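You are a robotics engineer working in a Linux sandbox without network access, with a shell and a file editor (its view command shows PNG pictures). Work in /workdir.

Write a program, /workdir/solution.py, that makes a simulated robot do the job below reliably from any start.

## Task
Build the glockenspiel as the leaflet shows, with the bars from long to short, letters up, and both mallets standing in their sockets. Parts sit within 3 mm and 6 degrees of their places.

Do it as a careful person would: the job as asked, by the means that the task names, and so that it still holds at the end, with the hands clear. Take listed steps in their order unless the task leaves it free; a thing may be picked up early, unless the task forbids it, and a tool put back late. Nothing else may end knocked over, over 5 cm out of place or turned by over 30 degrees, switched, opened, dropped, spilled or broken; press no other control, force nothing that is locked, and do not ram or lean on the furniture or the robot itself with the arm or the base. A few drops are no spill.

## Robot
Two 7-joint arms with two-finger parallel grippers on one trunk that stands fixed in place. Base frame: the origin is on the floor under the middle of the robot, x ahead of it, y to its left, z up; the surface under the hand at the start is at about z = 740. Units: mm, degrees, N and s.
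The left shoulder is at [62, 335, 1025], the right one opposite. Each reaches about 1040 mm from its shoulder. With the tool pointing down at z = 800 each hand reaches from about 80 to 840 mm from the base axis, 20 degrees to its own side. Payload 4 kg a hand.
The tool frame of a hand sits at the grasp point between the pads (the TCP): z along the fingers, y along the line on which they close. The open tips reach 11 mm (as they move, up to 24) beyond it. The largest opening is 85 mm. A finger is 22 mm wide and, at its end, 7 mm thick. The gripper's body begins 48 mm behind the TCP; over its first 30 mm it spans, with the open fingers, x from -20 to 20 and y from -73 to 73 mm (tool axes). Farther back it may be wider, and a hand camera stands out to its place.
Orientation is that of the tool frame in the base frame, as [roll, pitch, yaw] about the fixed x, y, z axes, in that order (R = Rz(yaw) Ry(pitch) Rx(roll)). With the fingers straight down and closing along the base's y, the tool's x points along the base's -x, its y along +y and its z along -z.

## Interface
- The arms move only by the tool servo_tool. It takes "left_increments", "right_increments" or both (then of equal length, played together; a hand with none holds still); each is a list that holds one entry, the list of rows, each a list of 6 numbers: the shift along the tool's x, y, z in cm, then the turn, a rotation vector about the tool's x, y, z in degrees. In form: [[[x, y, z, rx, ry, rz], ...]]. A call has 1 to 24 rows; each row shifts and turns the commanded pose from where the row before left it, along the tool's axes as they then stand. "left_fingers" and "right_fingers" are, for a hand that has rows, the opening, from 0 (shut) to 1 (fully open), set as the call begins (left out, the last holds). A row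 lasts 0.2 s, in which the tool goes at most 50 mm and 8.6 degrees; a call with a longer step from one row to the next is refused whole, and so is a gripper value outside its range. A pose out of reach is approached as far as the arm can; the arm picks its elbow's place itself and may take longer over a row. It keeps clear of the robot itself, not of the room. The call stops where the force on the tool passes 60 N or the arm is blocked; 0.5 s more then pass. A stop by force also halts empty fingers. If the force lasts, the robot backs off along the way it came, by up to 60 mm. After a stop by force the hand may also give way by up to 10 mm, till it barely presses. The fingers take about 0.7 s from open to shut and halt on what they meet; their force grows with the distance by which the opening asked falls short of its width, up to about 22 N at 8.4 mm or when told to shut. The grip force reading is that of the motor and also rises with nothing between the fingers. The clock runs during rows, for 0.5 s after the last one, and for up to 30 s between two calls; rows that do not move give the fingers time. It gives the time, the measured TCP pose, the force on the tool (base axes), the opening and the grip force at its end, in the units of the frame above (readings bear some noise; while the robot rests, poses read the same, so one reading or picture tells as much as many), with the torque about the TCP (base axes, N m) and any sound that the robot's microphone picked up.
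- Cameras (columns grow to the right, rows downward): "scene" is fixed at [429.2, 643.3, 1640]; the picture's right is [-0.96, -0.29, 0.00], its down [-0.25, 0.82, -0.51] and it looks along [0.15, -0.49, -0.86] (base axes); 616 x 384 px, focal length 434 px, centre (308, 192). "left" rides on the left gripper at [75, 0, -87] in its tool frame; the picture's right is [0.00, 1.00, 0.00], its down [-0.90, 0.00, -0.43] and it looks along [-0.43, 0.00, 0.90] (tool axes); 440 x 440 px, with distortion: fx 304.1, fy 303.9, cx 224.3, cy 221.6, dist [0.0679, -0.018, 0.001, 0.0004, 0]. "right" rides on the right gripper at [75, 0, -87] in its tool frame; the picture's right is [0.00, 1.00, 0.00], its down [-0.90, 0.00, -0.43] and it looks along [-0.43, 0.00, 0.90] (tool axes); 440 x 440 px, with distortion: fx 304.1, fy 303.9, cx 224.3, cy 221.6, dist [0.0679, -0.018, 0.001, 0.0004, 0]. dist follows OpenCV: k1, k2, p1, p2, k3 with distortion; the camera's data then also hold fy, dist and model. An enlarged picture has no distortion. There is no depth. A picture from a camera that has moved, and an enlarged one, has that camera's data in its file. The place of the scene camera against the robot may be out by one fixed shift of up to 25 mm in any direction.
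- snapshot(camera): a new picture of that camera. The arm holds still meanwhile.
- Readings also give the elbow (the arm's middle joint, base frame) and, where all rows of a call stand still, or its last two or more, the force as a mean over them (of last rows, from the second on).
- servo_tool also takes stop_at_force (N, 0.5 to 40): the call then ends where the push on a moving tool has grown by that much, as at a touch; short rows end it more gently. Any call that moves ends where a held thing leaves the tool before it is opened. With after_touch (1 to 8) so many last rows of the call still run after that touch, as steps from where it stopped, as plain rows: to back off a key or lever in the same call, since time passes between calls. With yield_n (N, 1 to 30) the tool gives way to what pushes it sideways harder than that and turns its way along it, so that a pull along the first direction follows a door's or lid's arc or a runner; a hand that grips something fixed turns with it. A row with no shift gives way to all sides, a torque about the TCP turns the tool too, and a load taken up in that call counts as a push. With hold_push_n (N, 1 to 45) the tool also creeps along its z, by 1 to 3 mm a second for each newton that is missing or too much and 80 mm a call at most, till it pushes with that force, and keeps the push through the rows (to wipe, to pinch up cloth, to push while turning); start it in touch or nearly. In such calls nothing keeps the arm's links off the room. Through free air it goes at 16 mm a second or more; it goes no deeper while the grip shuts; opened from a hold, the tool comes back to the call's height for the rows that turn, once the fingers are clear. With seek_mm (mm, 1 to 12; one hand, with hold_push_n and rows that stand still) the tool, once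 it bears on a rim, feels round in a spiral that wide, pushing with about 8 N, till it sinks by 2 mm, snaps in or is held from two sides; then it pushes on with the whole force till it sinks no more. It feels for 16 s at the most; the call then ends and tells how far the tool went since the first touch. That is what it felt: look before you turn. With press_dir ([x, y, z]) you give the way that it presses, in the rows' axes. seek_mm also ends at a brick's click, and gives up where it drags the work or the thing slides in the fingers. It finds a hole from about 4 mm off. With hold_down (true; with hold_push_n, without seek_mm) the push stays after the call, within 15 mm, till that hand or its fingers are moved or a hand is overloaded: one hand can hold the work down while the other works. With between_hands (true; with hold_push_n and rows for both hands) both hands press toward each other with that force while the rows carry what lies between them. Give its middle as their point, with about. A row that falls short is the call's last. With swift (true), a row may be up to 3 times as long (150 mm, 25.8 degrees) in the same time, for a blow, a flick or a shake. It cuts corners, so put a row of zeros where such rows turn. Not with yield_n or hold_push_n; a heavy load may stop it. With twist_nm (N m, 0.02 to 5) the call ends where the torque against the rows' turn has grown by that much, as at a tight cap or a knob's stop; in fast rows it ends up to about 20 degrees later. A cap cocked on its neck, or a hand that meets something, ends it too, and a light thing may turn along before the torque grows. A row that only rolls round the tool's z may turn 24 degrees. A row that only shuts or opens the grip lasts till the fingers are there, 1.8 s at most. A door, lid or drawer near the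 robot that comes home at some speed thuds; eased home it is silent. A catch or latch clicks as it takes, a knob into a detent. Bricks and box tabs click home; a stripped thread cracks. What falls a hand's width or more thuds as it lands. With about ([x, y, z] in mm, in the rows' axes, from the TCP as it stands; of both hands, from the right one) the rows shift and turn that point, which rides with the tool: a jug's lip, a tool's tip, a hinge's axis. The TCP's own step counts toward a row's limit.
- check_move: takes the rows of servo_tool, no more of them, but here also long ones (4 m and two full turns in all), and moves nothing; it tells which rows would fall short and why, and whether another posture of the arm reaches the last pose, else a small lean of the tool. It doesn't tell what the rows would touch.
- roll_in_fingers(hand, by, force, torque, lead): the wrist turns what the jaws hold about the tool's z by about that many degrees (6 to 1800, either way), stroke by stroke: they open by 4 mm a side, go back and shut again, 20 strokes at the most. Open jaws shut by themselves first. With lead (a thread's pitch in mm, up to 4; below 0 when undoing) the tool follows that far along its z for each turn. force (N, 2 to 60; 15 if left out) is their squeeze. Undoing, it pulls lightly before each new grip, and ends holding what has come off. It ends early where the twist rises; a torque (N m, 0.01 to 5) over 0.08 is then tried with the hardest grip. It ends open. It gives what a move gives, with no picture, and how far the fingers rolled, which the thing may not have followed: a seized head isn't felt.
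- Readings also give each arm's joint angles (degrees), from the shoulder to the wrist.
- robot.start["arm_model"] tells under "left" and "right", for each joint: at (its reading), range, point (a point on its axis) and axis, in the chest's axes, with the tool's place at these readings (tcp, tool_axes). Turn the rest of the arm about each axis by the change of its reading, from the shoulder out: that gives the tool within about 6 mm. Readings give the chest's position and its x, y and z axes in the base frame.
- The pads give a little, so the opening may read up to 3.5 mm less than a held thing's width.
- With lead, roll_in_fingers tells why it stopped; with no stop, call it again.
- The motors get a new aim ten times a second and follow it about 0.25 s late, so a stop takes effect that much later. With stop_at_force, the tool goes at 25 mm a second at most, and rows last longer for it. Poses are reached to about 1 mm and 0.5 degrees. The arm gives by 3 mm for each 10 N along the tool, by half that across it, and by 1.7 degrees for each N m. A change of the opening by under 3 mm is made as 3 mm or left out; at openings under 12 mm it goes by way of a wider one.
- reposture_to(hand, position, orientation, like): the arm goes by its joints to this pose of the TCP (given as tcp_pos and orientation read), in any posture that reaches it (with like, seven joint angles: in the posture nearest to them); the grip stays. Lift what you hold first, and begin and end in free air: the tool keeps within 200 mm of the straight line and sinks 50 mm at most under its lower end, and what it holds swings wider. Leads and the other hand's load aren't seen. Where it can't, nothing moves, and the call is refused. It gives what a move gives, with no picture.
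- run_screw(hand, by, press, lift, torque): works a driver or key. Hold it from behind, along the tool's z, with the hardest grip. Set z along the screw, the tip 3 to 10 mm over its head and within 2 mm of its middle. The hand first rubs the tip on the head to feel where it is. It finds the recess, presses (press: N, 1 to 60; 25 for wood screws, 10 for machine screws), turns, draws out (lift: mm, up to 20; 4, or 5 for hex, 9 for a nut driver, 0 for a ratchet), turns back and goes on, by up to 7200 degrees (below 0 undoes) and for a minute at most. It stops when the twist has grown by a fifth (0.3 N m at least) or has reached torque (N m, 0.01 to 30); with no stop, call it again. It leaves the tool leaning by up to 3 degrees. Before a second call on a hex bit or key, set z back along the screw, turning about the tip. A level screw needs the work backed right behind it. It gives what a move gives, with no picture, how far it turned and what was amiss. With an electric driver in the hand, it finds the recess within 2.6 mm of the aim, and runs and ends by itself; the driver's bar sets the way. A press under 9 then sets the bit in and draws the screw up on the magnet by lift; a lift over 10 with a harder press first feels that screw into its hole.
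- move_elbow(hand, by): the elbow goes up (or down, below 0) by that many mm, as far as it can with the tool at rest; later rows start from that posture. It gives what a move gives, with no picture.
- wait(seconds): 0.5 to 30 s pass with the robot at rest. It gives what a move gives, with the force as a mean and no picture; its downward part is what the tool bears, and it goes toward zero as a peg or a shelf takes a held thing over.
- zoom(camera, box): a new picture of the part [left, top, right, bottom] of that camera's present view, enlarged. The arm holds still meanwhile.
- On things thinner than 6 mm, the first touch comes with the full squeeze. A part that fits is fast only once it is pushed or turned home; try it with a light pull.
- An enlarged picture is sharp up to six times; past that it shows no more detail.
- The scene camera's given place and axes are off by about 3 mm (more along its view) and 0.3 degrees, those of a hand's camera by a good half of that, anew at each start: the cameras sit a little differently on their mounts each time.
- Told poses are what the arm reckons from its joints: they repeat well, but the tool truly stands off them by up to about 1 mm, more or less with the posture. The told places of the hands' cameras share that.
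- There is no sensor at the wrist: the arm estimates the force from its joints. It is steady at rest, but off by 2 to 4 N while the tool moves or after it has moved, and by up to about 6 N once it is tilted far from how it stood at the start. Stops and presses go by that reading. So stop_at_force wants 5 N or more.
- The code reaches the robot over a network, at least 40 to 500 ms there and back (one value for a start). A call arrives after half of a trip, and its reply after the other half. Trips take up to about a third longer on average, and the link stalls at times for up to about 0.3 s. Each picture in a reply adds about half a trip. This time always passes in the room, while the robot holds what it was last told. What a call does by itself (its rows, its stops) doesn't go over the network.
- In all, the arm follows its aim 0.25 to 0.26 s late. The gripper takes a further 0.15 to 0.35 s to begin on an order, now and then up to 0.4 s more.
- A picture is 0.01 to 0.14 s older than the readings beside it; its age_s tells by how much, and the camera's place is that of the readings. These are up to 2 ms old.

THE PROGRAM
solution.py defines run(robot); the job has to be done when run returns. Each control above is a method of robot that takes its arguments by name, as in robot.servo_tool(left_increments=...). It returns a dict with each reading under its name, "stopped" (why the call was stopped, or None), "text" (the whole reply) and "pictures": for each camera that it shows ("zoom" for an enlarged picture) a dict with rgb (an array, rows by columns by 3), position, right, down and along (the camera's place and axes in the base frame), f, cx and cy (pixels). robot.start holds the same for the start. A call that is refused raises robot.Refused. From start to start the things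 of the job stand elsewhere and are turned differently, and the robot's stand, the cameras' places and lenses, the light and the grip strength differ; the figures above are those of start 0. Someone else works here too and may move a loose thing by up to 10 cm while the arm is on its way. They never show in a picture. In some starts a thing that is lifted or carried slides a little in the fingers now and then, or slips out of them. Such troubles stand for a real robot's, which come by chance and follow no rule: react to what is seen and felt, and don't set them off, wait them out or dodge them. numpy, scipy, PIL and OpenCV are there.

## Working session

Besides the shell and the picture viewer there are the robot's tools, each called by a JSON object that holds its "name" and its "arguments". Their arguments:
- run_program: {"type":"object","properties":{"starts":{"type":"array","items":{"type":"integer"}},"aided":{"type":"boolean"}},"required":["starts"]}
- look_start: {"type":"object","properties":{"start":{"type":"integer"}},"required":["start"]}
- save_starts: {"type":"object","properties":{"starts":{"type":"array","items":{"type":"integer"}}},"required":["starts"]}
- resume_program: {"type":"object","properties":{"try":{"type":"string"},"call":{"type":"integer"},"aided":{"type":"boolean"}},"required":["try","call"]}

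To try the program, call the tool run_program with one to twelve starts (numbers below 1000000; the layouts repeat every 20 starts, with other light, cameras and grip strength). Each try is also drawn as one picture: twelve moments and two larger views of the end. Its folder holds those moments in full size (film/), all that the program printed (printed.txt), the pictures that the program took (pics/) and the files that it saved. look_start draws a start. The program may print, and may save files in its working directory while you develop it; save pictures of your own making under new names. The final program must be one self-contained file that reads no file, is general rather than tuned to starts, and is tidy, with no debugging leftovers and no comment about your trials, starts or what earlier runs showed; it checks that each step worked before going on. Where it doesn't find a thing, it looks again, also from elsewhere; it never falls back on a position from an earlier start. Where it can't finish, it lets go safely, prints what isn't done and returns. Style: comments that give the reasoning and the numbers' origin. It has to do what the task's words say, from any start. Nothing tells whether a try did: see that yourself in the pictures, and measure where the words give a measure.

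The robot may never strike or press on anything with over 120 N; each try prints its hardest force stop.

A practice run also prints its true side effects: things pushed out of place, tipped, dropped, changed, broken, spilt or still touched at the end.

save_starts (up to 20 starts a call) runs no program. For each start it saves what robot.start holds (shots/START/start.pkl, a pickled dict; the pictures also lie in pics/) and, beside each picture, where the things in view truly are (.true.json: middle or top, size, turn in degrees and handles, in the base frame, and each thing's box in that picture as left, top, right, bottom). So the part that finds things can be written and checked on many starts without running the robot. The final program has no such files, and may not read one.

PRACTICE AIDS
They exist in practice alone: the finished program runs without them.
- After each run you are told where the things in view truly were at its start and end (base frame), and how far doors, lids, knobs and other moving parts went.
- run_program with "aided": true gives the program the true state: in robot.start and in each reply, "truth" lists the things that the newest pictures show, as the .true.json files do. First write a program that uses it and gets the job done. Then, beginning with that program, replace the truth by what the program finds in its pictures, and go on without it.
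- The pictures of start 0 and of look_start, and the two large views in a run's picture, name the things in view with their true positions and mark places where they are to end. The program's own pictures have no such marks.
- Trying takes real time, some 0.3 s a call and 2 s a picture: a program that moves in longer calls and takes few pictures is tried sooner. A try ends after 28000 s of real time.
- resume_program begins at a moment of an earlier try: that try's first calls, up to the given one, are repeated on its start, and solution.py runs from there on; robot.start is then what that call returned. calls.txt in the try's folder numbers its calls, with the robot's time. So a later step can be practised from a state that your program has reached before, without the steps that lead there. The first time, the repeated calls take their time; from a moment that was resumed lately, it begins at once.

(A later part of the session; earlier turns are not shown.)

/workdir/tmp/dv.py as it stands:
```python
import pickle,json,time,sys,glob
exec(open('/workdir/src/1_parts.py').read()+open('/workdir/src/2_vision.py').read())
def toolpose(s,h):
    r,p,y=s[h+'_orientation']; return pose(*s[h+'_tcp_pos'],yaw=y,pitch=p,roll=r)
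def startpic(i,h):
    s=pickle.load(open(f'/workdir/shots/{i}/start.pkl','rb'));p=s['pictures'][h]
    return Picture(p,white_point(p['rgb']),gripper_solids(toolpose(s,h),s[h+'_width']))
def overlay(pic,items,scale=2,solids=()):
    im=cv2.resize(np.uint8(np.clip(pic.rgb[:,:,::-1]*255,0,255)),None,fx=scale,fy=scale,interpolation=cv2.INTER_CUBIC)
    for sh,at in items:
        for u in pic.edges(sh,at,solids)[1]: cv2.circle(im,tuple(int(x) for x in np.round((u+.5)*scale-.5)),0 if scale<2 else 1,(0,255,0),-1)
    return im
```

```bash
cd /workdir && sed -n 1,330p src/4_build.py
```

```text
# ---------------------------------------------------------------- building

TRAVEL = TABLE + 115        # TCP height at which finger tips and loads clear the tallest pins by 30 mm
# A hand keeps this far ahead of the trunk's axis, and goes no farther than this to its own side,
# where furniture may stand, or to the other, where the other hand is parked.
TRUNK, ROOM, ACROSS = 160.0, 640.0, 340.0
DOWN = pose(roll=180)       # a tool that points down on a part, with its camera towards the part's x


def grasp(flip, lean, depth, along=0.0):
    """A tool pose in a part's axes.  The hand leans towards its camera by `lean`, and the lowest corner of
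    its 22 mm wide finger tips lies `depth` under the part's origin."""
    sine = np.sin(np.radians(lean))
    return pose(yaw=flip) @ pose(along - 10 * sine, 0, 11 * abs(sine) - depth, pitch=lean) @ pose(z=finger_reach(15)) @ DOWN


def lifted(tool, height):
    return raised(tool, max(0, height - tool[2, 3]))


def forward(tool, distance):
    """The tool, shifted level towards its camera's side."""
    return pose(*distance * pose(yaw=heading(tool))[:3, 0]) @ tool


def threading(part, entry, attempt):
    """A part's poses from 2.5 mm over `entry`, where it meets its pins or socket, to 4.5 mm under that.
    The chamfers catch about 1.2 mm; circling on the way down widens that.  A rail's far end would be off
    by as much for the wrist's play alone, so its ends go on one after the other: the second is lowered
    while it swings to and fro about the first."""
    radius = .8 if attempt or isinstance(part, Rail) else 0
    steps = np.linspace(0, 1, 19 if radius else 7)
    way = [pose(*radius * np.sin(np.pi * t) * pose(yaw=1080 * t)[:2, 0], 2.5 - 7 * t) @ entry for t in steps]
    if not isinstance(part, Rail):
        return way

    def swung(at, pitch, yaw=0.0):
        return at @ pose(*part.holes[0], yaw, pitch) @ pose(*-part.holes[0])

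    # 1.3 degrees hold the second end 6.4 mm higher; 0.35 degrees swing it by 1.7 mm.
    return ([swung(at, 1.3) for at in way]
            + [swung(way[-1], 1.3 - 1.4 * t, .35 * np.sin(6 * np.pi * t)) for t in np.arange(1, 25) / 24])


class Builder:
    def __init__(self, robot):
        self.arms = [Arm(robot, side) for side in ('left', 'right')]
        self.frame, self.frame_at = Frame(), None
        self.sights = [arm.picture(robot.start['pictures'][arm.side]) for arm in self.arms]     # wide views, newest first
        self.back = 0.0         # the farthest x at which a part was seen; the leaflet stands behind that
        self.active = None      # the arm at work; the other one is parked
        self.last_seen = None   # where the part at hand was last known to be
        self.home = None        # the place on the ribs where it lay at first
        self.rest = None        # its pose, if it is known to lie well: flat, free and at a known height
        self.standing = []      # the seats at which a mallet has been let go

    # ------------------------------------------------------------ getting about

    def crowding(self, arm, tool):
        """Cost of coming near what is round the work.  The leaflet leans back by 25 degrees and is 280 mm tall."""
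        balls, radii = apply(tool, Arm.BULK[:, :3]), Arm.BULK[:, 3]
        ahead, outwards, heights = balls[:, 0], balls[:, 1] * np.sign(arm.shoulder[1]), balls[:, 2] - TABLE
        into_leaflet = (ahead + radii - self.back - .45 * heights)[heights - radii < 280].max(initial=0)
        clear = ((heights - radii > MAT + RIBS) & (ahead - radii > TRUNK)
                 & (outwards + radii < ROOM) & (outwards - radii > -ACROSS)).all()
        return into_leaflet / 10 if clear and into_leaflet < 30 else np.inf

    def cost(self, arm, *tools):
        return sum(arm.strain(tool) + self.crowding(arm, tool) for tool in tools)

    def safe_height(self, arm):
        """TCP height at which finger tips and load clear the pins.  A mallet's tip hangs 85 mm lower."""
        return TRAVEL + 85 * (arm.load is not None and isinstance(arm.load[0], Mallet))

    def overhead(self, arm, tool):
        """The tool, lifted to clear the standing mallets too; upright if the wrist cannot lean so far up there."""
        high = lifted(tool, self.safe_height(arm) + 125)
        return high if np.isfinite(arm.strain(high)) else pose(*high[:3, 3], yaw=heading(high)) @ DOWN

    def near_mallets(self, arm, tool):
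        """Whether the hand or its load would come within 25 mm of a standing mallet's axis."""
        balls = [*Arm.BULK, (0, 0, 0, 25 + arm.opening / 3)]
        if arm.load:
            balls += [(*apply(arm.load[1], point), HEAD_RADIUS) for point in np.linspace(Mallet.tip, Mallet.head, 8)]
        balls = np.array(balls)
        for seat in self.standing:
            x, y, z = (apply(tool, balls[:, :3]) - apply(self.frame_at @ seat, Mallet.head)).T
            if (np.linalg.norm([x, y, np.maximum(z, 0)], axis=0) < balls[:, 3] + 25).any():
                return True
        return False

    def travel(self, arm, goal, opening=None):
        """Straight up, across and straight down.  No higher than needed, in case the load should slip."""
        route = [lifted(tool, self.safe_height(arm)) for tool in (arm.aim, goal)]
        if any(self.near_mallets(arm, tool) for tool in arm.way(*route, 15, arm.last_joint)[0]):
            route[1:1] = [self.overhead(arm, tool) for tool in route]
        arm.move(*route, goal, opening=opening)

    def park(self, arm):
        """High up before its own shoulder.  An arm that does not get there smoothly takes a new posture."""
        rest = pose(470, np.sign(arm.shoulder[1]) * 460, TABLE + 260) @ DOWN
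        try:
            if arm.bent_back:
                arm.move(self.overhead(arm, arm.aim))
            else:
                self.travel(arm, pose(*rest[:3, 3], yaw=arm.bearing(rest) + np.clip(arm.last_joint, -60, 60)) @ DOWN)
            if not arm.bent_back:
                return
        except Setback as setback:
            print(setback)
        arm.reposture(rest)

    def use(self, arm):
        """Only one arm works at a time."""
        if self.active not in (None, arm):
            self.park(self.active)
        self.active = arm
        if arm.bent_back and not arm.load:
            self.park(arm)

    # ------------------------------------------------------------ finding things

    def survey(self, x, y, turn=0, count=1):
        """New wide views with (x, y) in the part of the picture that the fingers leave free.
        A second one is taken 100 mm to the side of the first, to give depth."""
        options = []
        for arm in [arm for arm in self.arms if arm.load] or self.arms:
            for yaw, lean, side in product(range(0, 360, 30), (0, -15, -25), (100, -100)):
                tool = pose(x, y, TABLE + 20, yaw, lean) @ DOWN @ pose(*(-380 * unit((-.2, 0, 1)) - Arm.CAMERA))
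                tools = [tool, tool @ pose(y=side)][:count]
                cost = self.cost(arm, *tools) + abs(abs(wrap(yaw)) - turn) / 30 - lean / 25 + (arm is not self.active)
                options.append((cost, arm, tools))
        cost, arm, tools = min(options, key=lambda option: option[0])
        if np.isinf(cost):
            return []
        self.use(arm)
        pictures = []
        for tool in tools:
            self.travel(arm, tool, opening=None if arm.load else 85)
            pictures.append(arm.look())
        self.sights.insert(0, pictures[0])
        return pictures

    def spot(self, groups, shapes, near=None):
        """The best match in these single pictures or pairs, as (shape, pose).  What has been taken away since, or
        put on the frame, is left out; from a wrong height or one pin farther on it would still match."""
        best = 0, None
        for pictures in groups:
            picture = pictures[0]
            for shape in shapes:
                taken = picture.stale + [self.frame_at @ seat for part, seat in self.frame.fitted if part.name == shape.name]
                for score, at in locate(picture, shape) if len(pictures) == 1 else hunt(pictures, shape):
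                    apart = [np.abs(offset(other, picture.slid(at, other[2, 3]))) for other in taken]
                    if score < .55 or any(x < 30 and y < 9 for x, y, *_ in apart):
                        continue
                    # Of two things alike, the upright one comes first; but after a mishap, the one that it befell.
                    fallen = isinstance(shape, FallenRail)
                    score += -.4 * fallen if near is None else .3 * fallen - min(np.linalg.norm((at - near)[:2, 3]) / 400, .5)
                    if score > best[0]:
                        turned = isinstance(shape, Bar) and letter_side(picture, shape, at) < 0
                        best = score, (shape, at @ pose(yaw=180 * turned))
            if best[0] > .8:
                break
        return best[1]

    def find(self, shapes, near=None):
        """Goes through the wide views at hand, then takes new ones: round the place where the thing
        was last known to be, and all over the table, from two sides."""
        places = [(x, y) for y in (-300, 0, 330) for x in (480, 640, 330)]
        if near is None:
            if found := self.spot([[picture] for picture in self.sights], shapes):
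                return found
            places.sort(key=lambda place: np.hypot(place[0] - 560, place[1] / 4))
            views = []
        else:
            places.sort(key=lambda place: np.linalg.norm(place - near[:2, 3]))
            views = [(*near[:2, 3], turn) for turn in (0, 90)]
        for view in views + [(*place, turn) for turn in (0, 90) for place in places]:
            pictures = self.survey(*view, count=1 if shapes[0] is self.frame else 2)    # a part may have fallen on something
            if found := pictures and self.spot([pictures], shapes, near):
                return found
        raise Setback(f'the {shapes[0].name} is not to be seen')

    def find_frame(self):
        _, self.frame_at = self.find([self.frame], self.frame_at)
        self.note_extent(self.frame, self.frame_at)

    def note_extent(self, shape, at):
        for middle, half in shape.solids_at(at):
            self.back = max(self.back, middle[0, 3] + np.abs(middle[0, :3]) @ half)

    def see_load(self, arm, picture):
        """Measures how the part sits in the fingers.  It may have slid or swivelled between the pads."""
        part, held = arm.load
        # A mallet's slope hardly shows from this side, so the one at which it was taken counts for more.
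        doubts = (3, .5, 2, 0, .15, .1) if isinstance(part, Mallet) else (3, 2, 2, .1, 2, 1)
        at, quality = fit(picture, part, align(picture, part, arm.tool @ held, (6, doubts[1] * 1.5, 3, 0, 0, 0)), doubts)
        if quality < .75:
            wider = fit(picture, part, align(picture, part, arm.tool @ held, (12, 0, 6, 0, 14, 0)), (4, 2, 3, .1, 4, 1))
            if wider[1] > quality + .15:
                at, quality = wider
        if quality < .5:
            raise Setback(f'the {part.name} is not to be made out in the fingers')
        arm.load = part, np.linalg.inv(arm.tool) @ at
        return at

    def see_frame(self, picture, solids, height_known=False):
        """Measures the frame in this picture.  Tells whether it still stands about where it stood."""
        start = self.frame_at if height_known else raised(self.frame_at, TABLE - self.frame_at[2, 3])
        solids = [(middle, half + 1.5) for middle, half in solids]      # edges right beside a part are blurred by it
        at, quality = refine(picture, self.frame, start, (8, 8, 0, 0, 0, 1.5), (3, 3, 0 if height_known else 2, 0, 0, 1), solids)
        if quality > .6:
            self.frame_at = at
        return quality > .6

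    # ------------------------------------------------------------ choosing a grasp

    def grasps(self, part, along=0.0):
        """The grasps that suit a part, each with a cost: a leaning hand reaches farther but holds less well."""
        if isinstance(part, FallenRail):    # round the middle pin, 2 mm clear of the felt, and down to a touch
            return [(grasp(90, lean, 3, 8 + 2 + 11 + lean / 6), abs(lean - 10) / 10) for lean in (20, 10, 0)]
        return [(grasp(flip, lean, part.depth, along * (flip % 180 == 0)), abs(lean) / (6 if isinstance(part, Rail) else 10) + (lean > 0))
                for flip in part.flips for lean in (0, -10, -20, -28, -35, 10, 20)]

    def seating_grasps(self, part):
        if isinstance(part, Mallet):        # leaning towards the head, the hand still slopes down once it is upright
            return [(grasp(0, lean, part.depth), abs(lean - 25) / 10) for lean in (25, 15, 5)]
        return self.grasps(part)

    def placing(self, arm, part, seat, hold):
        """The easiest of the turns with which a part, held like this, goes onto its seat, as (cost, turn)."""
        if isinstance(part, Mallet):
            turns = [(0, pose(roll=angle)) for angle in range(0, 360, 15)]
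        elif isinstance(part, Rail):
            turns = [(0, pose(yaw=angle)) for angle in (0, 180)]
        else:       # each degree of roll gains 5 mm of reach; at 7 the holes still have half their play
            turns = [(abs(angle) / 2, pose(roll=angle)) for angle in (0, 4, -4, 7, -7)]
        options = [(np.inf, None)]
        for cost, turn in turns:
            tool = self.frame_at @ seat @ turn @ hold
            # A mallet that already stands has to be ahead of the fingers or beside them.
            if all((self.frame_at @ other - tool)[:2, 3] @ unit(tool[:2, 2]) > 5 for other in self.standing if other is not seat):
                options.append((cost + self.cost(arm, tool, self.outlook(part, tool)), turn))
        return min(options, key=lambda option: option[0])

    def hover(self, part, tool):
        """Where the hand, on its way to a grasp, sees the whole part."""
        if isinstance(part, Bar):
            return raised(tool, 65)
        if isinstance(part, Rail):
            return forward(raised(tool, 150), 30)
        upright = pose(*tool[:3, 3], yaw=heading(tool)) @ DOWN      # leaning towards its camera, it would look past it
        return forward(raised(upright, 100), 5) if isinstance(part, Mallet) else forward(raised(upright, 170), -40)

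    def outlook(self, part, tool):
        """Where the hand, on its way to a seat, sees it past the fingers and the load."""
        if isinstance(part, Mallet):
            return forward(raised(tool, 70), -90) @ pose(y=30, pitch=-20)
        if isinstance(part, Rail):      # over the trough, with one end of the frame in view
            towards_middle = -(np.linalg.inv(self.frame_at) @ tool)[1, 3] * self.frame_at[:3, 1]
            return pose(*towards_middle) @ forward(raised(tool, 110), 50)
        return forward(raised(tool, 38), -30)

    def laying(self, arm, hold, places):
        """The easiest of these places to lay a part down at, as (cost, place).  The first ones are preferred."""
        options = [(self.cost(arm, place @ hold) + rank / 10, place) for rank, place in enumerate(places)]
        return min(options, key=lambda option: option[0], default=(np.inf, None))

    def plan(self, part, at, grasps, then):
        """The arm and the grasp that take the part from `at` most easily, or None if there are none.
        then(arm, grasp) is the cost of what follows."""
        best, choice = np.inf, None
        for arm, (hold, cost) in product(self.arms, grasps):
            cost += self.cost(arm, at @ hold, self.hover(part, at @ hold)) + .5 * (arm is not self.active)
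            if cost < best and (cost := cost + then(arm, hold)) < best:
                best, choice = cost, (arm, hold)
        return choice

    # ------------------------------------------------------------ taking a part

    def inspect(self, arm, part, at, hold):
        """Looks from just above whether the part still lies there.  Gives its exact pose, and the picture."""
        self.use(arm)
        for sight in self.sights:
            sight.stale.append(at)
        self.travel(arm, self.hover(part, levelled(at) @ hold), opening=part.width + (9 if isinstance(part, FallenRail) else 14))
        picture = arm.look()
        lies_well = self.rest is not None
        tilt = 0 if lies_well else 4
        seen, quality = refine(picture, part, at, (9, 9, 0, 0, 0, 3), (4, 4, 4, tilt, tilt, 2))
        if quality < (.7 if lies_well else .55):    # what lies among other things has a less clean outline
            raise Setback(f'the {part.name} no longer lies where it was seen')
        too_high = seen[2, 3] - at[2, 3]
        if lies_well and abs(too_high) < 3.5:       # its height is known
            if isinstance(part, Mallet):            # too slim to show its distance well
                seen, _ = fit(picture, part, raised(seen, -too_high), (4, 4, 0, 0, 0, 2))
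            else:                                   # the difference is the camera's
                arm.mount += arm.tool[:3, :3].T @ (0, 0, -too_high)
                picture.eye -= (0, 0, too_high)
                seen = raised(seen, -too_high)
        return seen, picture

    def seize(self, arm, part, at, hold):
        """Comes in square to the part, by feel, and shuts the fingers on it."""
        start, slow, goal = (at @ pose(z=height) @ hold for height in (32, 10, 0))
        arm.move(start)
        if arm.feel(slow, 4) or arm.feel(goal, 1.5):
            if (arm.tool - goal)[:3, 3] @ at[:3, 2] > 9:
                raise Setback(f'something is in the way of the fingers at the {part.name}')
            arm.move(pose(*1.5 * at[:3, 2]) @ arm.aim)      # the tips go out by a millimetre as they shut
        arm.grip(0)
        if abs(arm.opening - part.width) > 1.5:             # a pin is 2.2 mm thinner than a mallet
            raise Setback(f'the fingers missed the {part.name}')
        # The flat pads have centred and squared the part.
        off = offset(np.eye(4), np.linalg.inv(arm.tool) @ goal)
        arm.load = part, nudge(off * (1, 0, 1, 0, 1, 0)) @ np.linalg.inv(hold)

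    def pick(self, arm, part, at, hold):
        self.seize(arm, part, levelled(at), hold)
        arm.move(raised(arm.aim, 45))

    def check_hold(self, arm):
        """Measures a part that has just been lifted.  What the camera sees off centre is its own error."""
        self.see_load(arm, arm.look())
        part, held = arm.load
        if not isinstance(part, Mallet):
            arm.mount[1] -= held[1, 3]
            arm.load = part, pose(y=-held[1, 3]) @ held

    def release(self, arm):
```

```bash
cd /workdir && sed -n 330,640p src/4_build.py
```

```text
    def release(self, arm):
        """Opens just enough and draws the fingers back along their own line."""
        part, arm.load = arm.load[0], None
        arm.grip(part.width + 10)
        arm.move(arm.aim @ pose(z=-55 if isinstance(part, Mallet) else -25))

    # ------------------------------------------------------------ putting right what lies badly

    def free_spots(self, part):
        """A few poses on bare table, with room for the fingers, near to where both arms reach best."""
        room = np.array([(x, y, 0) for x in np.arange(*(part.ends[:, 0] + (-10, 14)), 4) for y in range(-40, 41, 4)
                         if abs(y) < 18 or abs(x) < 45])
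        views = []
        for picture in self.survey(self.frame_at[0, 3] - 40, 0) + self.survey(self.frame_at[0, 3] + 80, 0):
            _, saturation, brightness = cv2.split(picture.hsv)
            white = (saturation < .15) & (brightness > .65 * np.percentile(brightness, 85))     # light shade passes too
            views.append((picture, np.float32(white)))
        free = []
        for x, y, yaw in sorted(product(range(340, 700, 15), range(-210, 211, 15), range(-90, 90, 15)),
                                key=lambda spot: np.hypot(spot[0] - 440, spot[1]) + abs(spot[2]) / 3):
            points = apply(pose(x, y, TABLE, yaw), room)
            bare = sum(picture.sample(white, points[None]) for picture, white in views)
            if np.min(bare) > .5 and points[:, 0].max() < self.back:        # the leaflet is white too
                free += [pose(x, y, TABLE + part.rests[1], yaw + turn, part.slope) for turn in (0, 180)]
            if len(free) >= 16:
                break
        return free

    def lay_down(self, arm, places):
        """Lays the held part down, by feel, at the easiest of these places."""
        part, held = arm.load
        hold = part.landing @ np.linalg.inv(held)
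        cost, place = self.laying(arm, hold, places)
        if np.isinf(cost):
            raise Setback(f'there is no room to lay the {part.name} down')
        self.travel(arm, raised(place @ hold, 32))
        arm.feel(raised(place @ hold, 8), 4) or arm.feel(raised(place @ hold, -1.5), 1.2)
        arm.check_load()
        self.rest = self.last_seen = place
        self.release(arm)

    def shift(self, part, at, along):
        """Moves a part to where it can be taken well: home to the ribs, which give the fingers a deep hold,
        or else to a free spot.  Home gets one try only, in case something else has come to lie there."""
        shape = RailByPin() if isinstance(part, Rail) else part
        home, self.home, self.rest = self.home, None, None

        def plan_for(places):
            return self.plan(shape, levelled(at), self.grasps(shape, along),
                             lambda arm, hold: self.laying(arm, shape.landing @ hold, places)[0])

        places = [] if home is None else [home, home @ pose(yaw=180)]
        choice = plan_for(places) or plan_for(places := self.free_spots(part))
        if not choice:
            raise Setback(f'the {part.name} cannot be moved to a free spot')
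        arm, hold = choice
        try:
            self.pick(arm, shape, self.inspect(arm, shape, at, hold)[0], hold)
        except Setback:
            self.home = home
            raise
        self.lay_down(arm, places)

    def turn_over(self, bar, at):
        """A bar that lies on its face goes from hand to hand: one takes it near an end and holds it upright,
        and the other takes it from the front.  Tells whether one of the arms could reach it for that."""
        choice = self.plan(bar, at, [(grasp(flip, 0, bar.depth, -31), 0) for flip in (0, 180)], lambda arm, hold: 0)
        if not choice:
            return False
        giver, hold = choice
        taker, = (arm for arm in self.arms if arm is not giver)
        self.pick(giver, bar, self.inspect(giver, bar, at, hold)[0], hold)
        # Both hands lie 5 degrees short of level, with the cameras up, and their bodies 55 mm over the pins.
        self.travel(giver, pose(460, 0, TABLE + 170, yaw=-90 * np.sign(giver.shoulder[1]), pitch=-85) @ DOWN)
        front = self.see_load(giver, giver.look()) @ pose(z=BAR_THICK, roll=180)
        front = front @ pose(yaw=180 * (front[2, 0] < 0))
        hold = grasp(0, 10, bar.depth)
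        try:
            self.travel(taker, front @ pose(z=140) @ hold, opening=bar.width + 14)
            taker.move(front @ pose(z=65) @ hold)
            picture = taker.look()
            front, quality = refine(picture, bar, front, (6, 6, 0, 0, 0, 3), (4, 4, 4, 0, 1, 1))
            side = letter_side(picture, bar, front)
            if quality < .6 or not side:
                raise Setback(f'the front of the {bar.name} does not show')
            self.seize(taker, bar, front, hold)
            taker.load, self.active = (bar, taker.load[1] @ pose(yaw=90 - 90 * side)), taker
            self.release(giver)
        finally:
            idle = giver if self.active is taker else taker
            idle.move(idle.aim @ pose(z=-100), opening=bar.width + 14)
            self.park(idle)
        return True

    def fetch(self, part, seat, attempt):
        """Finds the part and takes it in a grasp that also suits its seat.  Tells whether it is in hand: a part
        that lies badly is first laid down better."""
        shape, at = self.find([part, FallenRail()] if isinstance(part, Rail) else [part], self.last_seen)
        self.note_extent(shape, at)
        self.last_seen = at
        along = (0, 0, -25, 25)[attempt % 4]        # where tries have failed, a rib or a pin may be in the fingers' way
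        if self.rest is None and attempt < 2 and shape is part and abs(at[2, 3] - TABLE - part.rests[0]) < 7:
            self.rest = raised(levelled(at, flat=True), TABLE + part.rests[0] - at[2, 3])
            if attempt == 0:
                self.home = self.rest
        if shape is not part or aslant(at) or self.rest is None or np.linalg.norm((at - self.rest)[:3, 3]) > 15:
            self.shift(shape, at, along)
            return False
        at = pose(*at[:2, 3], yaw=heading(at) - heading(self.rest)) @ pose(*-self.rest[:2, 3]) @ self.rest
        for _ in range(2):          # the close look may show the letter the other way round
            choice = self.plan(part, at, self.seating_grasps(part), lambda arm, hold: self.placing(arm, part, seat, hold)[0])
            if not choice:
                break
            arm, hold = choice
            at, picture = self.inspect(arm, part, at, hold)
            side = letter_side(picture, part, at) if isinstance(part, Bar) else 1
            if side > 0:
                self.pick(arm, part, at, hold)
                self.check_hold(arm)
                return True
            if side == 0:
                if self.turn_over(part, at):
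                    return True
                break
            at = at @ pose(yaw=180)
        self.home = None            # no arm reaches both the part and its seat
        self.shift(part, at, along)
        return False

    # ------------------------------------------------------------ putting it on

    def exact_seat(self, picture, part, seat, solids):
        """A bar goes by the pins themselves, as each rail has a third of a millimetre of play on its dowels."""
        if not isinstance(part, Bar):
            return self.frame_at @ seat
        pins = []
        for rail, place in self.frame.fitted[:2]:
            at, _ = fit(picture, rail, self.frame_at @ place, (.3, .3, .05, 0, 0, .06), solids + self.frame.solids_at(self.frame_at))
            pins.append(apply(at, (Rail.pins[part.index], 0, FELT_TOP)))
        x, y, _ = pins[0] - pins[1]
        return pose(*np.mean(pins, 0), yaw=np.degrees(np.arctan2(y, x)))

    def thread(self, arm, goal, attempt):
        """Lowers the held part over its pins or into its socket.  Tells whether it got far enough down."""
        part, held = arm.load
        hold = np.linalg.inv(held)
        # Heights over the seat: where the part meets its pins or socket, how far down it is sent, how far it has to get.
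        if isinstance(part, Mallet):
            points, entry, end, needed = part.tip[None], SOCKET_DEPTH, -6, 8
        elif isinstance(part, Rail):        # a rail that is let go before it is down may jam aslant
            points, entry, end, needed = part.holes, DOWEL_TOP - WALL_TOP, -3.5, 3
        else:       # the bars lie 4.5 mm apart, so the finger tips have to stay over the neighbour's top
            corners = apply(goal @ hold, [(x, y, finger_reach(BAR_WIDTH)) for x in (-11, 11) for y in (-17, 17)])
            under = goal[2, 3] - corners[:, 2].min()
            points, entry = part.holes, PIN_TOP - FELT_TOP
            end, needed = under + BAR_THICK + .5 if part.index else .5, entry - 3
        way = [at @ hold for at in threading(part, raised(goal, entry), attempt)]
        arm.move(*([raised(way[0], 28)] if arm.aim[2, 3] > way[0][2, 3] + 15 else []), raised(way[0], 7))
        trim = arm.creep(way[0], apply(held, points[:1] if isinstance(part, Rail) else points))
        if not arm.follow([trim @ tool for tool in way[1:]], 9):
            arm.feel(trim @ raised(goal, end) @ hold, 1.2, 9)
        arm.check_load()
        at = arm.tool @ held if isinstance(part, Mallet) else self.see_load(arm, arm.look())
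        error = apply(at, points) - apply(goal, points)
        return (error[:, 2] < needed).all() and np.linalg.norm(error[:, :2], axis=1).max() < 3

    def see_foot(self, arm, goal):
        """Where the held mallet meets the height of the socket's top, or None if it does not end there.
        How far away the tip is hardly shows in a picture, but once it stands on the rim its height tells."""
        top = pose(*apply(goal, Mallet.tip + (SOCKET_DEPTH, 0, 0)), yaw=heading(arm.tool))
        picture = arm.look(around=arm.look().project(top[:3, 3]))
        at, quality = refine(picture, Foot(), top, (8, 3, 0, 0, 0, 0), (2, 2, 0, 0, 0, 0))
        return at[:3, 3] if quality > .5 else None

    def insert(self, arm, part, seat, attempt):
        """Carries the part to its seat and threads it on.  Tells whether it went on; if not, it is still held."""
        hold = np.linalg.inv(arm.load[1])
        cost, turn = self.placing(arm, part, seat, hold)
        if np.isinf(cost):
            raise Setback(f'the {part.name} cannot be put on as it is held')
        self.travel(arm, self.outlook(part, self.frame_at @ seat @ turn @ hold))
        picture = arm.look()
        solids = part.solids_at(self.see_load(arm, picture))
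        if not self.see_frame(picture, solids):
            self.find_frame()
            return False
        goal = self.exact_seat(picture, part, seat, solids) @ turn
        down = self.thread(arm, goal, attempt)
        for _ in range(3 if isinstance(part, Mallet) else 0):
            foot = self.see_foot(arm, goal)
            if down or foot is None:        # beside the socket it would go down as far, but show more of itself
                down = down and foot is not None
                break
            shift = (foot - apply(arm.tool @ arm.load[1], part.tip)) * (1, 1, 0)
            arm.load = part, np.linalg.inv(arm.tool) @ pose(*shift) @ arm.tool @ arm.load[1]
            arm.move(raised(arm.aim, 8))
            down = self.thread(arm, goal, attempt)
        if not down:
            arm.move(raised(arm.aim, 45))
        return down

    def shows_seated(self, picture, part, seat, height_known):
        """Whether frame and part, each measured in this picture, belong together."""
        if not self.see_frame(picture, part.solids_at(self.frame_at @ seat), height_known):
            return False
        wanted = self.frame_at @ seat
        at, quality = fit(picture, part, wanted, (2, 2, 2, 2, 2, 1), self.frame.solids_at(self.frame_at))
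        points = [part.tip, part.head] if isinstance(part, Mallet) else part.holes
        return quality > .6 and np.linalg.norm(apply(at, points) - apply(wanted, points), axis=1).max() < 4.5

    def seated(self, arm, part, seat):
        """Lets go and tells whether the part stays on its seat.  A no is checked from two more sides."""
        view, self.last_seen = self.outlook(part, arm.aim), self.frame_at @ seat
        if isinstance(part, Mallet):
            self.standing.append(seat)
        try:
            self.release(arm)
            for tool in (view, raised(view, 30) @ pose(y=20)):
                arm.move(tool, opening=60)
                if self.shows_seated(arm.look(), part, seat, height_known=True):
                    return True
        except Setback as setback:
            print(setback)
        self.find_frame()
        return self.shows_seated(self.sights[0], part, seat, height_known=False)

    def put_on(self, part, seat):
        """Tells whether the part got onto its seat."""
        self.last_seen = self.rest = None
        if not isinstance(part, Rail):      # a fallen rail can be stood up where the other one lay
            self.home = None
        for attempt in range(14):
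            try:
                if self.active and self.active.load:
                    raise Setback(f'the {part.name} is still in hand')
                if not self.fetch(part, seat, attempt):
                    continue
                if not any(self.insert(self.active, part, seat, k) for k in range(4)):
                    raise Setback(f'the {part.name} does not go on')
                if not self.seated(self.active, part, seat):
                    raise Setback(f'the {part.name} does not sit right')
                self.frame.fitted.append((part, seat))
                return True
            except Setback as setback:
                self.clear_up(part, setback)
        return False

    def clear_up(self, part, setback):
        """After a setback: lays back what is still held, and looks whether the frame has moved."""
        print(setback)
        arm = self.active
        if arm is None:
            return
        rest, self.rest = self.rest, None
        try:
            if arm.load:
                held_part, held = arm.load
                back = [rest] if rest is not None and np.isfinite(self.cost(arm, rest @ np.linalg.inv(held))) else None
                self.lay_down(arm, back or self.free_spots(held_part))
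            elif arm.opening < 25:      # shut on nothing, or on something unforeseen: look for the part round here
                self.last_seen = arm.tool
                arm.grip(arm.opening + 10)
            if found := self.spot([[picture] for picture in self.survey(*self.frame_at[:2, 3])], [self.frame]):
                self.frame_at = found[1]
        except Setback as another:
            print(another)
            self.park(arm)

    def withdraw(self):
        """Sets down what is still held, by feel and right where it is, and takes the hand away."""
        arm = self.active
        if arm.load:
            try:
                arm.feel(raised(arm.aim, TABLE + 25 - arm.aim[2, 3]), 4)
                self.release(arm)
            except Setback as setback:
                print(setback)
        self.park(arm)

    def build(self):
        for arm in self.arms:
            self.park(arm)
        for picture, shape in product(self.sights, (Rail(), Bar(0), Bar(4), Bar(6))):     # the rails and the back row
            for _, at in locate(picture, shape, 2):
                self.note_extent(shape, at)
        try:
            self.find_frame()
        except Setback as setback:
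            print(f'Nothing is built: {setback}')
            return
        # The mallets lie on the right.  The socket that is farther from there comes first, to stay out of the way.
        sockets = sorted((pose(x, y, SOCKET_TOP - SOCKET_DEPTH - Mallet.tip[0], pitch=-90) for x, y in SOCKETS),
                         key=lambda seat: -np.linalg.norm((self.frame_at @ seat)[:2, 3] - (400, -400)))
        steps = ([(Rail(), seat) for seat in Rail.seats] + [(Bar(k), Bar(k).seat) for k in range(11)]
                 + [(Mallet(), seat) for seat in sockets])
        for part, seat in steps[len(self.frame.fitted):]:
            if not self.put_on(part, seat):
                break
        left = [part.name for part, _ in steps[len(self.frame.fitted):]]
        print('Not put on: ' + ', '.join(left) if left else 'The glockenspiel is built.')


def run(robot):
    builder = Builder(robot)
    builder.build()
    if builder.active:
        builder.withdraw()
```

```bash
cd /workdir && cat tmp/ev.sh tmp/sm.sh; ls runs | tail -8; grep -n "fell short" runs/018_start1/log.txt | head -5; grep -n "fell short" runs/018_start14/log.txt | head -5; tail -2 runs/018_start1/log.txt | cut -c1-200; tail -2 runs/018_start14/log.txt | cut -c1-200
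```

```text
#!/bin/bash
# ev.sh run start t0 t1 : events only
d=/workdir/runs/$(printf %03d $1)_start$2; awk -v a=${3:-0} -v b=${4:-99999} '$1+0>=a && $1+0<=b' $d/log.txt | grep -E 'PRINT|DROP|hunt|>> (put_on|shift|turn_over|lay_down)|inspect .*q=|Error|File|  plan' | awk '{k=$2 $3; if ($2=="fit" && k==p) next; p=k; print}' | sed 's/ moved.*//; s/  */ /g' | cut -c1-${5:-190}
#!/bin/bash
# sm.sh run start from to width: compact log of one start
d=/workdir/runs/$(printf %03d $1)_start$2; awk -v a=${3:-0} -v b=${4:-99999} '$1+0>=a && $1+0<=b' $d/log.txt | grep -v -e ' locate ' -e '>> see_load' -e STATE | cut -c1-${5:-200}
015_start19
015_start4
016_start1
016_start14
017_start1
017_start14
018_start1
018_start14
891: 2206 PRINT the left arm fell short of a pose: out of reach
951: 2348 PRINT the left arm fell short of a pose: out of reach
1011: 2481 PRINT the left arm fell short of a pose: out of reach
1072: 2634 PRINT the left arm fell short of a pose: out of reach
1466: 1658 PRINT the left arm fell short of a pose: out of reach
1537: 1739 PRINT the left arm fell short of a pose: out of reach
1608: 1816 PRINT the left arm fell short of a pose: out of reach
1679: 1895 PRINT the left arm fell short of a pose: out of reach
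1750: 1976 PRINT the left arm fell short of a pose: out of reach
 2944 servo 699 move r 11 [470.0 -460.3 999.9|-179.9 0.3 -35.1] lag [0.17 0.24 0.10 0.10 -0.30 -0.20] w 85.2 F [3.2, -0.1, -0.3] q [10, 21, 40, 93, -14, 71, -2] ey -308  
 2944 real 3710.1717069149017
 2067 servo 1088 move l 14 [472.8 460.1 999.4|-179.9 0.0 76.8] lag [0.73 2.70 0.60 0.10 0.00 0.14] w 84.9 F [0.7, 0.9, 0.6] q [-44, 24, -38, 90, 15, 70, -74] ey 452  
 2067 real 1996.1675717830658
```

```bash
cd /workdir && sed -n 880,893p runs/018_start1/log.txt | cut -c1-240; echo; sed -n 1455,1468p runs/018_start14/log.txt | cut -c1-240; tmp/ev.sh 18 1 0 2300 170 | head -70
```

```text
 2164 >> survey   
 2178 servo 475 move r 12 [329.3 -0.3 1046.3|-179.9 -0.1 0.1] lag [-0.22 0.30 -0.68 0.10 0.10 -0.10] w 85.2 F [1.2, -1.0, 0.2] q [99, 32, 82, 88, -32, 86, -17] ey -98  
 2178 look 207 right [329.3 -0.3 1046.3|-179.9 -0.1 0.1] 85.2
 2180 servo 477 move r 5 [329.3 100.0 1045.5|180.0 -0.1 0.1] lag [-0.22 0.00 0.12 0.00 0.10 -0.10] w 85.2 F [3.1, -1.2, 0.0] q [94, 41, 75, 71, -40, 94, -26] ey -44  
 2180 look 208 right [329.3 100.0 1045.5|180.0 -0.1 0.1] 85.2
 2180   hunt [207, 208] pin rail
 2180   hunt [207, 208] fallen pin rail
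 2180 >> survey   
 2180 >> park right
 2202 servo 479 move r 15 [468.8 -460.4 1000.0|-179.9 0.1 -43.4] lag [-0.60 1.12 -0.00 0.10 -0.10 -0.10] w 85.2 F [0.2, 0.4, -0.4] q [29, 34, 77, 94, -33, 79, 8] ey -221  
 2206 servo 480 move l 21 [312.3 -162.6 1032.7|179.7 -13.5 -45.7] lag [-52.43 -53.37 -10.88 3.22 -1.46 -13.86] w 85.2 F [-1.0, -0.4, -1.2] q [28, 47, -81, 76, 58, 85, -56] ey 195  
 2206 PRINT the left arm fell short of a pose: out of reach
 2206 >> survey  
 2209 servo 481 move l 8 [473.7 -75.5 1035.5|179.6 -14.9 0.2] lag [-0.36 -0.21 0.18 -0.35 -0.10 -0.19] w 85.2 F [-1.1, -0.9, 0.5] q [19, 46, -70, 67, 57, 89, -80] ey 237  

 1642   hunt [329, 330] 125 mm orange bar
 1642 >> survey   
 1647 servo 855 move r 17 [329.9 255.9 1036.1|-179.9 -14.8 90.3] lag [0.36 -0.10 -0.25 0.18 -0.20 -0.29] w 84.9 F [-0.9, 0.8, -1.1] q [82, 43, 50, 56, -43, 82, 48] ey -40  
 1647 look 331 right [329.9 255.9 1036.1|-179.9 -14.8 90.3] 84.9
 1649 servo 857 move r 5 [229.9 255.8 1036.0|-179.9 -15.0 89.8] lag [0.24 -0.10 -0.18 0.05 0.00 0.19] w 84.9 F [0.1, 1.7, -1.0] q [97, 38, 53, 67, -39, 75, 41] ey -68  
 1649 look 332 right [229.9 255.8 1036.0|-179.9 -15.0 89.8] 84.9
 1649   hunt [331, 332] 125 mm orange bar
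 1649 >> survey   
 1649 >> park right
 1654 servo 859 move r 19 [470.1 -460.9 1000.0|-179.8 0.0 24.5] lag [-0.28 0.86 0.00 0.20 0.00 0.02] w 84.9 F [-0.3, 1.3, 0.1] q [26, 30, 70, 93, -29, 77, 72] ey -239  
 1658 servo 860 move l 18 [301.4 -200.2 1032.4|180.0 -14.2 -54.6] lag [-26.32 -25.13 -3.57 1.36 -0.80 -5.23] w 84.9 F [0.3, 1.5, 0.6] q [37, 40, -60, 71, 43, 75, -39] ey 175  
 1658 PRINT the left arm fell short of a pose: out of reach
 1658 >> survey  
 1661 servo 861 move l 10 [554.7 -9.4 1036.2|179.9 -15.0 0.3] lag [0.76 -1.36 -0.25 -0.02 0.00 -0.29] w 84.9 F [-2.0, 0.7, 0.1] q [17, 39, -46, 64, 40, 78, -60] ey 260  
 9 >> put_on pin rail 
 9 plan right [0.0 0.0 26.1|180.0 0.0 0.0]
 32 fit 1 inspect pin rail q=0.91 [554.5 -368.2 753.2|0.0 0.0 -0.2]
 42 DROP 3 29 [559.0 -330.7 837.2|0.0 -0.2 -3.9]
 45 PRINT the pin rail slipped out of the fingers
 55 hunt [4, 5] pin rail 0.94 [554.8 -318.2 753.4|0.0 0.0 -0.1] 0.53 [676.4 -318.2 751.8|0.0 0.0 -0.0] 0.94 [554.8 -318.3 753.5|0.0 0.0 -0.1] 0.34 [558.6 -347.8 745.2|42.
 55 hunt [4, 5] fallen pin rail 0.52 [559.2 -349.5 754.5|0.0 0.0 -179.2] 0.36 [563.2 -350.8 761.5|0.0 0.0 -179.7]
 55 plan right [0.0 0.0 26.1|180.0 0.0 0.0]
 75 fit 6 inspect pin rail q=0.92 [554.2 -317.9 754.0|0.0 0.0 -0.1]
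 115 >> put_on pin rail 
 146 hunt [13, 14] pin rail 0.76 [558.2 -50.7 769.3|0.0 0.0 153.1] 0.77 [558.5 -51.2 771.1|0.0 0.0 152.8] 0.44 [667.6 -105.8 770.2|0.0 0.0 153.4]
 146 hunt [13, 14] fallen pin rail
 162 hunt [15, 16] pin rail 0.88 [558.4 -50.6 768.9|0.0 0.0 153.1] 0.88 [558.4 -50.6 768.9|0.0 0.0 153.1]
 162 hunt [15, 16] fallen pin rail
 177 hunt [17, 18] pin rail
 177 hunt [17, 18] fallen pin rail 0.42 [556.4 -351.8 757.4|0.0 0.0 -179.9]
 195 hunt [19, 20] pin rail
 195 hunt [19, 20] fallen pin rail 0.90 [556.7 -350.3 751.9|0.0 0.0 -178.8] 0.87 [557.6 -351.8 755.1|0.0 0.0 -178.3] 0.35 [556.1 -353.7 752.3|0.0 0.0 1.1] 0.34 [556.3 -35
 195 >> shift fallen pin rail 
 195 plan right [0.0 25.1 22.6|180.0 10.0 90.0]
 214 fit 21 inspect fallen pin rail q=0.49 [557.8 -350.9 752.8|-0.1 -0.7 -178.9]
 214 PRINT the fallen pin rail no longer lies where it was seen
 227 hunt [23, 24] pin rail 0.40 [557.9 -346.7 751.6|58.1 0.3 0.9]
 227 hunt [23, 24] fallen pin rail 0.65 [558.2 -350.5 754.0|0.0 0.0 -179.3]
 227 >> shift fallen pin rail 
 227 plan right [0.0 25.1 22.6|180.0 10.0 90.0]
 244 fit 25 inspect fallen pin rail q=0.57 [557.9 -351.3 755.6|-2.3 -1.9 -178.6]
 253 >> lay_down right 
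 270 hunt [26, 27] pin rail 0.91 [552.6 -370.6 752.9|0.0 0.0 1.5] 0.51 [674.6 -367.2 750.4|0.0 0.0 1.5] 0.91 [552.5 -370.6 752.4|0.0 0.0 1.4]
 270 hunt [26, 27] fallen pin rail
 270 plan right [0.0 0.0 26.1|180.0 0.0 0.0]
 289 fit 28 inspect pin rail q=0.92 [552.5 -370.3 754.1|0.0 0.0 1.4]
 300 DROP 28 30 [593.6 -94.1 880.0|-0.3 -0.0 -20.3]
 303 PRINT the pin rail slipped out of the fingers
 312 hunt [31, 32] pin rail 0.85 [558.4 -50.6 768.2|0.0 0.0 153.0] 0.47 [594.6 -98.8 761.8|-46.8 4.5 155.3] 0.85 [558.4 -50.6 768.0|0.0 0.0 153.0] 0.85 [558.6 -50.6 768.5
 312 hunt [31, 32] fallen pin rail
 336 hunt [33, 34] pin rail 0.85 [557.7 -50.6 768.8|0.0 0.0 153.1] 0.85 [557.7 -50.6 768.8|0.0 0.0 153.1] 0.85 [557.6 -50.6 768.8|0.0 0.0 153.1] 0.47 [594.3 -99.2 762.4|-
 336 hunt [33, 34] fallen pin rail 0.31 [593.0 -101.2 766.7|7.4 5.1 155.5]
 360 hunt [35, 36] pin rail 0.90 [558.3 -50.7 768.8|0.0 0.0 153.1] 0.89 [558.4 -50.4 768.5|0.0 0.0 153.2] 0.90 [558.3 -50.7 768.9|0.0 0.0 153.1] 0.40 [594.7 -99.6 762.0|-
 360 hunt [35, 36] fallen pin rail 0.31 [592.8 -102.5 765.2|13.7 5.2 155.6]
 377 hunt [37, 38] pin rail 0.78 [558.3 -50.9 769.0|0.0 0.0 153.1] 0.41 [666.5 -105.8 767.7|0.0 0.0 153.3]
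 377 hunt [37, 38] fallen pin rail
 396 hunt [39, 40] pin rail
 396 hunt [39, 40] fallen pin rail
 414 hunt [41, 42] pin rail
 414 hunt [41, 42] fallen pin rail
 429 hunt [43, 44] pin rail
 429 hunt [43, 44] fallen pin rail
 453 hunt [45, 46] pin rail
 453 hunt [45, 46] fallen pin rail
 470 hunt [47, 48] pin rail
 470 hunt [47, 48] fallen pin rail
 491 hunt [49, 50] pin rail
 491 hunt [49, 50] fallen pin rail
 514 hunt [51, 52] pin rail
 514 hunt [51, 52] fallen pin rail
 538 hunt [53, 54] pin rail 0.88 [560.0 -53.0 769.7|0.0 0.0 153.2] 0.88 [560.1 -53.1 769.3|0.0 0.0 153.1] 0.88 [559.9 -53.0 769.8|0.0 0.0 153.2]
 538 hunt [53, 54] fallen pin rail
 558 hunt [55, 56] pin rail 0.75 [559.8 -53.5 769.8|0.0 0.0 153.2] 0.34 [596.8 -99.9 755.5|-53.8 -0.1 155.8]
 558 hunt [55, 56] fallen pin rail
 588 hunt [57, 58] pin rail
 588 hunt [57, 58] fallen pin rail
 603 hunt [59, 60] pin rail
 603 hunt [59, 60] fallen pin rail
 616 hunt [61, 62] pin rail 0.63 [556.7 -49.9 769.2|0.0 0.0 153.2]
 616 hunt [61, 62] fallen pin rail
 636 hunt [63, 64] pin rail
 636 hunt [63, 64] fallen pin rail
 650 hunt [65, 66] pin rail 0.55 [554.0 -54.9 767.2|18.5 1.4 154.7] 0.56 [553.7 -54.6 767.0|17.7 0.7 154.1]
 650 hunt [65, 66] fallen pin rail
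```

```bash
cd /workdir && tmp/ev.sh 18 14 380 900 200 | head -60; cat tmp/ov.py tmp/t6.py; ls runs/018_start14 | grep -v '^p[0-9]' 
```

```text
 380 plan spots 16 [565.0 60.0 740.0|0.0 0.0 15.0]
 380 plan right [0.0 0.0 40.0|180.0 0.0 -90.0]
 385 fit 37 inspect pin rail q=0.81 [651.4 -66.5 744.6|2.1 1.8 4.1]
 393 >> lay_down right 
 407 hunt [38, 39] pin rail 0.95 [565.6 60.0 738.7|0.0 0.0 15.0] 0.74 [633.9 -38.3 768.1|0.0 0.0 8.0] 0.36 [705.5 97.5 739.3|0.0 0.0 15.0] 0.95 [565.6 60.1 739.0|0.0 0.0 15.0]
 407 hunt [38, 39] fallen pin rail 0.36 [565.5 60.8 739.0|0.0 0.0 -165.2]
 407 plan left [0.0 0.0 26.1|180.0 0.0 0.0]
 427 fit 40 inspect pin rail q=0.88 [562.9 59.6 737.7|0.0 0.0 14.7]
 465 >> put_on 130 mm red bar 
 465 plan left [-4.8 0.0 21.9|180.0 -20.0 0.0]
 489 fit 45 inspect 130 mm red bar q=1.00 [684.9 265.5 754.5|0.0 -0.0 -0.1]
 499 DROP 15 24 [727.2 108.9 832.1|2.8 -0.3 -54.9]
 502 PRINT the 130 mm red bar slipped out of the fingers
 513 hunt [48, 49] 130 mm red bar 1.00 [725.6 109.7 736.0|0.0 0.0 160.5]
 513 >> shift 130 mm red bar 
 513 plan left [-2.4 0.0 21.1|180.0 -10.0 0.0]
 520 fit 50 inspect 130 mm red bar q=1.00 [726.3 109.5 739.0|-0.5 0.8 -19.3]
 529 >> lay_down left 
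 542 hunt [51, 52] 130 mm red bar 1.00 [688.8 263.3 751.3|0.0 0.0 0.2] 0.49 [626.0 15.8 780.0|0.0 0.0 14.1]
 542 plan left [-4.8 0.0 21.9|180.0 -20.0 0.0]
 549 fit 53 inspect 130 mm red bar q=0.98 [689.4 263.0 754.1|-0.0 -0.0 0.1]
 573 >> put_on 125 mm orange bar 
 573 plan left [-2.4 0.0 21.1|180.0 -10.0 0.0]
 580 fit 58 inspect 125 mm orange bar q=0.95 [521.1 265.1 754.4|0.0 -0.0 -0.2]
 591 DROP 30 31 [719.3 39.1 821.3|4.2 -0.0 -79.0]
 594 PRINT the 125 mm orange bar slipped out of the fingers
 603 hunt [61, 62] 125 mm orange bar 0.48 [726.1 39.1 783.4|0.0 0.0 98.8] 0.49 [726.1 39.0 783.2|0.0 0.0 98.8]
 612 hunt [63, 64] 125 mm orange bar
 619 hunt [65, 66] 125 mm orange bar
 624 hunt [67, 68] 125 mm orange bar
 630 hunt [69, 70] 125 mm orange bar
 639 hunt [71, 72] 125 mm orange bar
 646 hunt [73, 74] 125 mm orange bar
 652 hunt [75, 76] 125 mm orange bar
 660 hunt [77, 78] 125 mm orange bar
 667 hunt [79, 80] 125 mm orange bar
 679 hunt [81, 82] 125 mm orange bar
 685 hunt [83, 84] 125 mm orange bar
 691 hunt [85, 86] 125 mm orange bar
 700 hunt [87, 88] 125 mm orange bar 0.42 [678.0 317.4 773.3|-1.1 31.4 -8.8]
 710 hunt [89, 90] 125 mm orange bar
 717 hunt [91, 92] 125 mm orange bar 0.44 [677.3 321.3 789.4|-1.6 36.6 -10.7]
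 728 hunt [93, 94] 125 mm orange bar
 733 hunt [95, 96] 125 mm orange bar
 742 hunt [97, 98] 125 mm orange bar
 752 hunt [99, 100] 125 mm orange bar
 752 PRINT the 125 mm orange bar is not to be seen
 761 hunt [102, 103] 125 mm orange bar 0.49 [725.9 39.1 783.9|0.0 0.0 99.4] 0.50 [725.9 39.1 783.4|0.0 0.0 99.5]
 769 hunt [104, 105] 125 mm orange bar
 777 hunt [106, 107] 125 mm orange bar
 782 hunt [108, 109] 125 mm orange bar
 788 hunt [110, 111] 125 mm orange bar
 797 hunt [112, 113] 125 mm orange bar
 804 hunt [114, 115] 125 mm orange bar
 809 hunt [116, 117] 125 mm orange bar
 817 hunt [118, 119] 125 mm orange bar
 824 hunt [120, 121] 125 mm orange bar
 837 hunt [122, 123] 125 mm orange bar
 842 hunt [124, 125] 125 mm orange bar
 848 hunt [126, 127] 125 mm orange bar
# ov.py rundir scale cols n n n : overlay the fits of those looks
exec(open('/workdir/tmp/dv.py').read())
def getpic(d,n):
    p=Picture.__new__(Picture);p.__dict__=pickle.load(open('%s/p%03d.pkl'%(d,n),'rb'));p.rgb=np.float32(p.rgb);p.hsv=cv2.cvtColor(cv2.GaussianBlur(p.rgb,(0,0),.7),cv2.COLOR_RGB2HSV);return p
def mk(d):
    s=globals()[d[0]](*([d[1]] if d[1] is not None else []))
    if d[0]=='Frame': s.fitted=[(mk(p),a) for p,a in d[2]]
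    return s
def rundir(k): return glob.glob('/workdir/runs/%03d_start%s'%(int(k.split('/')[0]),(k.split('/')+['*'])[1]))[0]
if __name__=='__main__' and sys.argv[0].endswith('ov.py'):
    d=rundir(sys.argv[1]);sc=float(sys.argv[2]);cols=int(sys.argv[3]);F=pickle.load(open(d+'/fits.pkl','rb'));ims=[]
    for n in map(int,sys.argv[4:]):
        p=getpic(d,n);im=overlay(p,[],sc);best={}
        for f in F:
            if f[0]==n and f[1]!='exact_seat' and (f[1]!='locate' or f[5]>.5): best[(f[1],f[2][0],f[2][1],tuple(np.round(f[4][:2,3]/30)) if f[1]=='locate' else 0)]=f
        for f in best.values():
            for u in p.edges(mk(f[2]),f[4],f[6])[1]: cv2.circle(im,tuple(int(x) for x in np.round((u+.5)*sc-.5)),0 if sc<1.9 else 1,(0,255,0) if f[1]!='see_load' else (255,0,255),-1)
        cv2.putText(im,str(n),(3,20),0,.7,(0,255,255),2);ims.append(im)
    while len(ims)%cols: ims.append(im*0)
    cv2.imwrite('/workdir/tmp/a.png',np.vstack([np.hstack(ims[k:k+cols]) for k in range(0,len(ims),cols)]))
# t6.py run/start shape n1 n2 [count] : hunt on a pair
import sys
exec(open('/workdir/tmp/ov.py').read().split("if __name__")[0])
d=rundir(sys.argv[1]);sh=eval(sys.argv[2]);ps=[getpic(d,int(n)) for n in sys.argv[3:5]]
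def _p(T): return '[%.1f %.1f %.1f|%.1f %.1f %.1f]' % (*T[:3, 3], *Rotation.from_matrix(T[:3, :3]).as_euler('xyz', degrees=True))
t=time.time();r=hunt(ps,sh,*map(int,sys.argv[5:6]));print(sys.argv[1:],'%.1fs'%(time.time()-t))
z=np.zeros((1,6))
for q,a in r: print('  %.2f %s'%(q,_p(a)),' | '.join('c%.2f e%.2f q%.2f f%.2f'%(colour_scores(p,sh,a,z)[0],edge_scores(p,sh,a,z)[0],fit(p,sh,a,(1,)*6)[1],filled(p,sh,a)) for p in ps))
r.sort(key=lambda t:-t[0])
cv2.imwrite('tmp/a.png',np.hstack([overlay(p,[(sh,a) for q,a in r[:1]],1.5) for p in ps]))
calls.txt
fits.pkl
log.txt
printed.txt
solution.py
states.pkl
```

```bash
cd /workdir && ls runs/018_start14 | head -3; python3 tmp/t6.py 18/14 'Bar(1)' 61 62
```

```text
calls.txt
fits.pkl
log.txt
['18/14', 'Bar(1)', '61', '62'] 2.8s
  0.49 [726.1 38.9 782.8|0.0 0.0 98.9] c0.41 e0.55 q0.41 f0.50 | c0.45 e0.59 q0.56 f0.50
  0.00 [731.6 10.9 789.9|0.0 0.0 101.2] c0.20 e0.49 q0.36 f0.20 | c0.19 e0.49 q0.27 f0.19
  0.00 [668.3 321.4 744.1|-4.8 7.3 173.8] c0.20 e0.56 q0.00 f0.00 | c0.38 e0.62 q0.39 f0.20
  0.48 [726.1 39.0 783.0|0.0 0.0 98.8] c0.40 e0.55 q0.41 f0.50 | c0.45 e0.59 q0.56 f0.50
```

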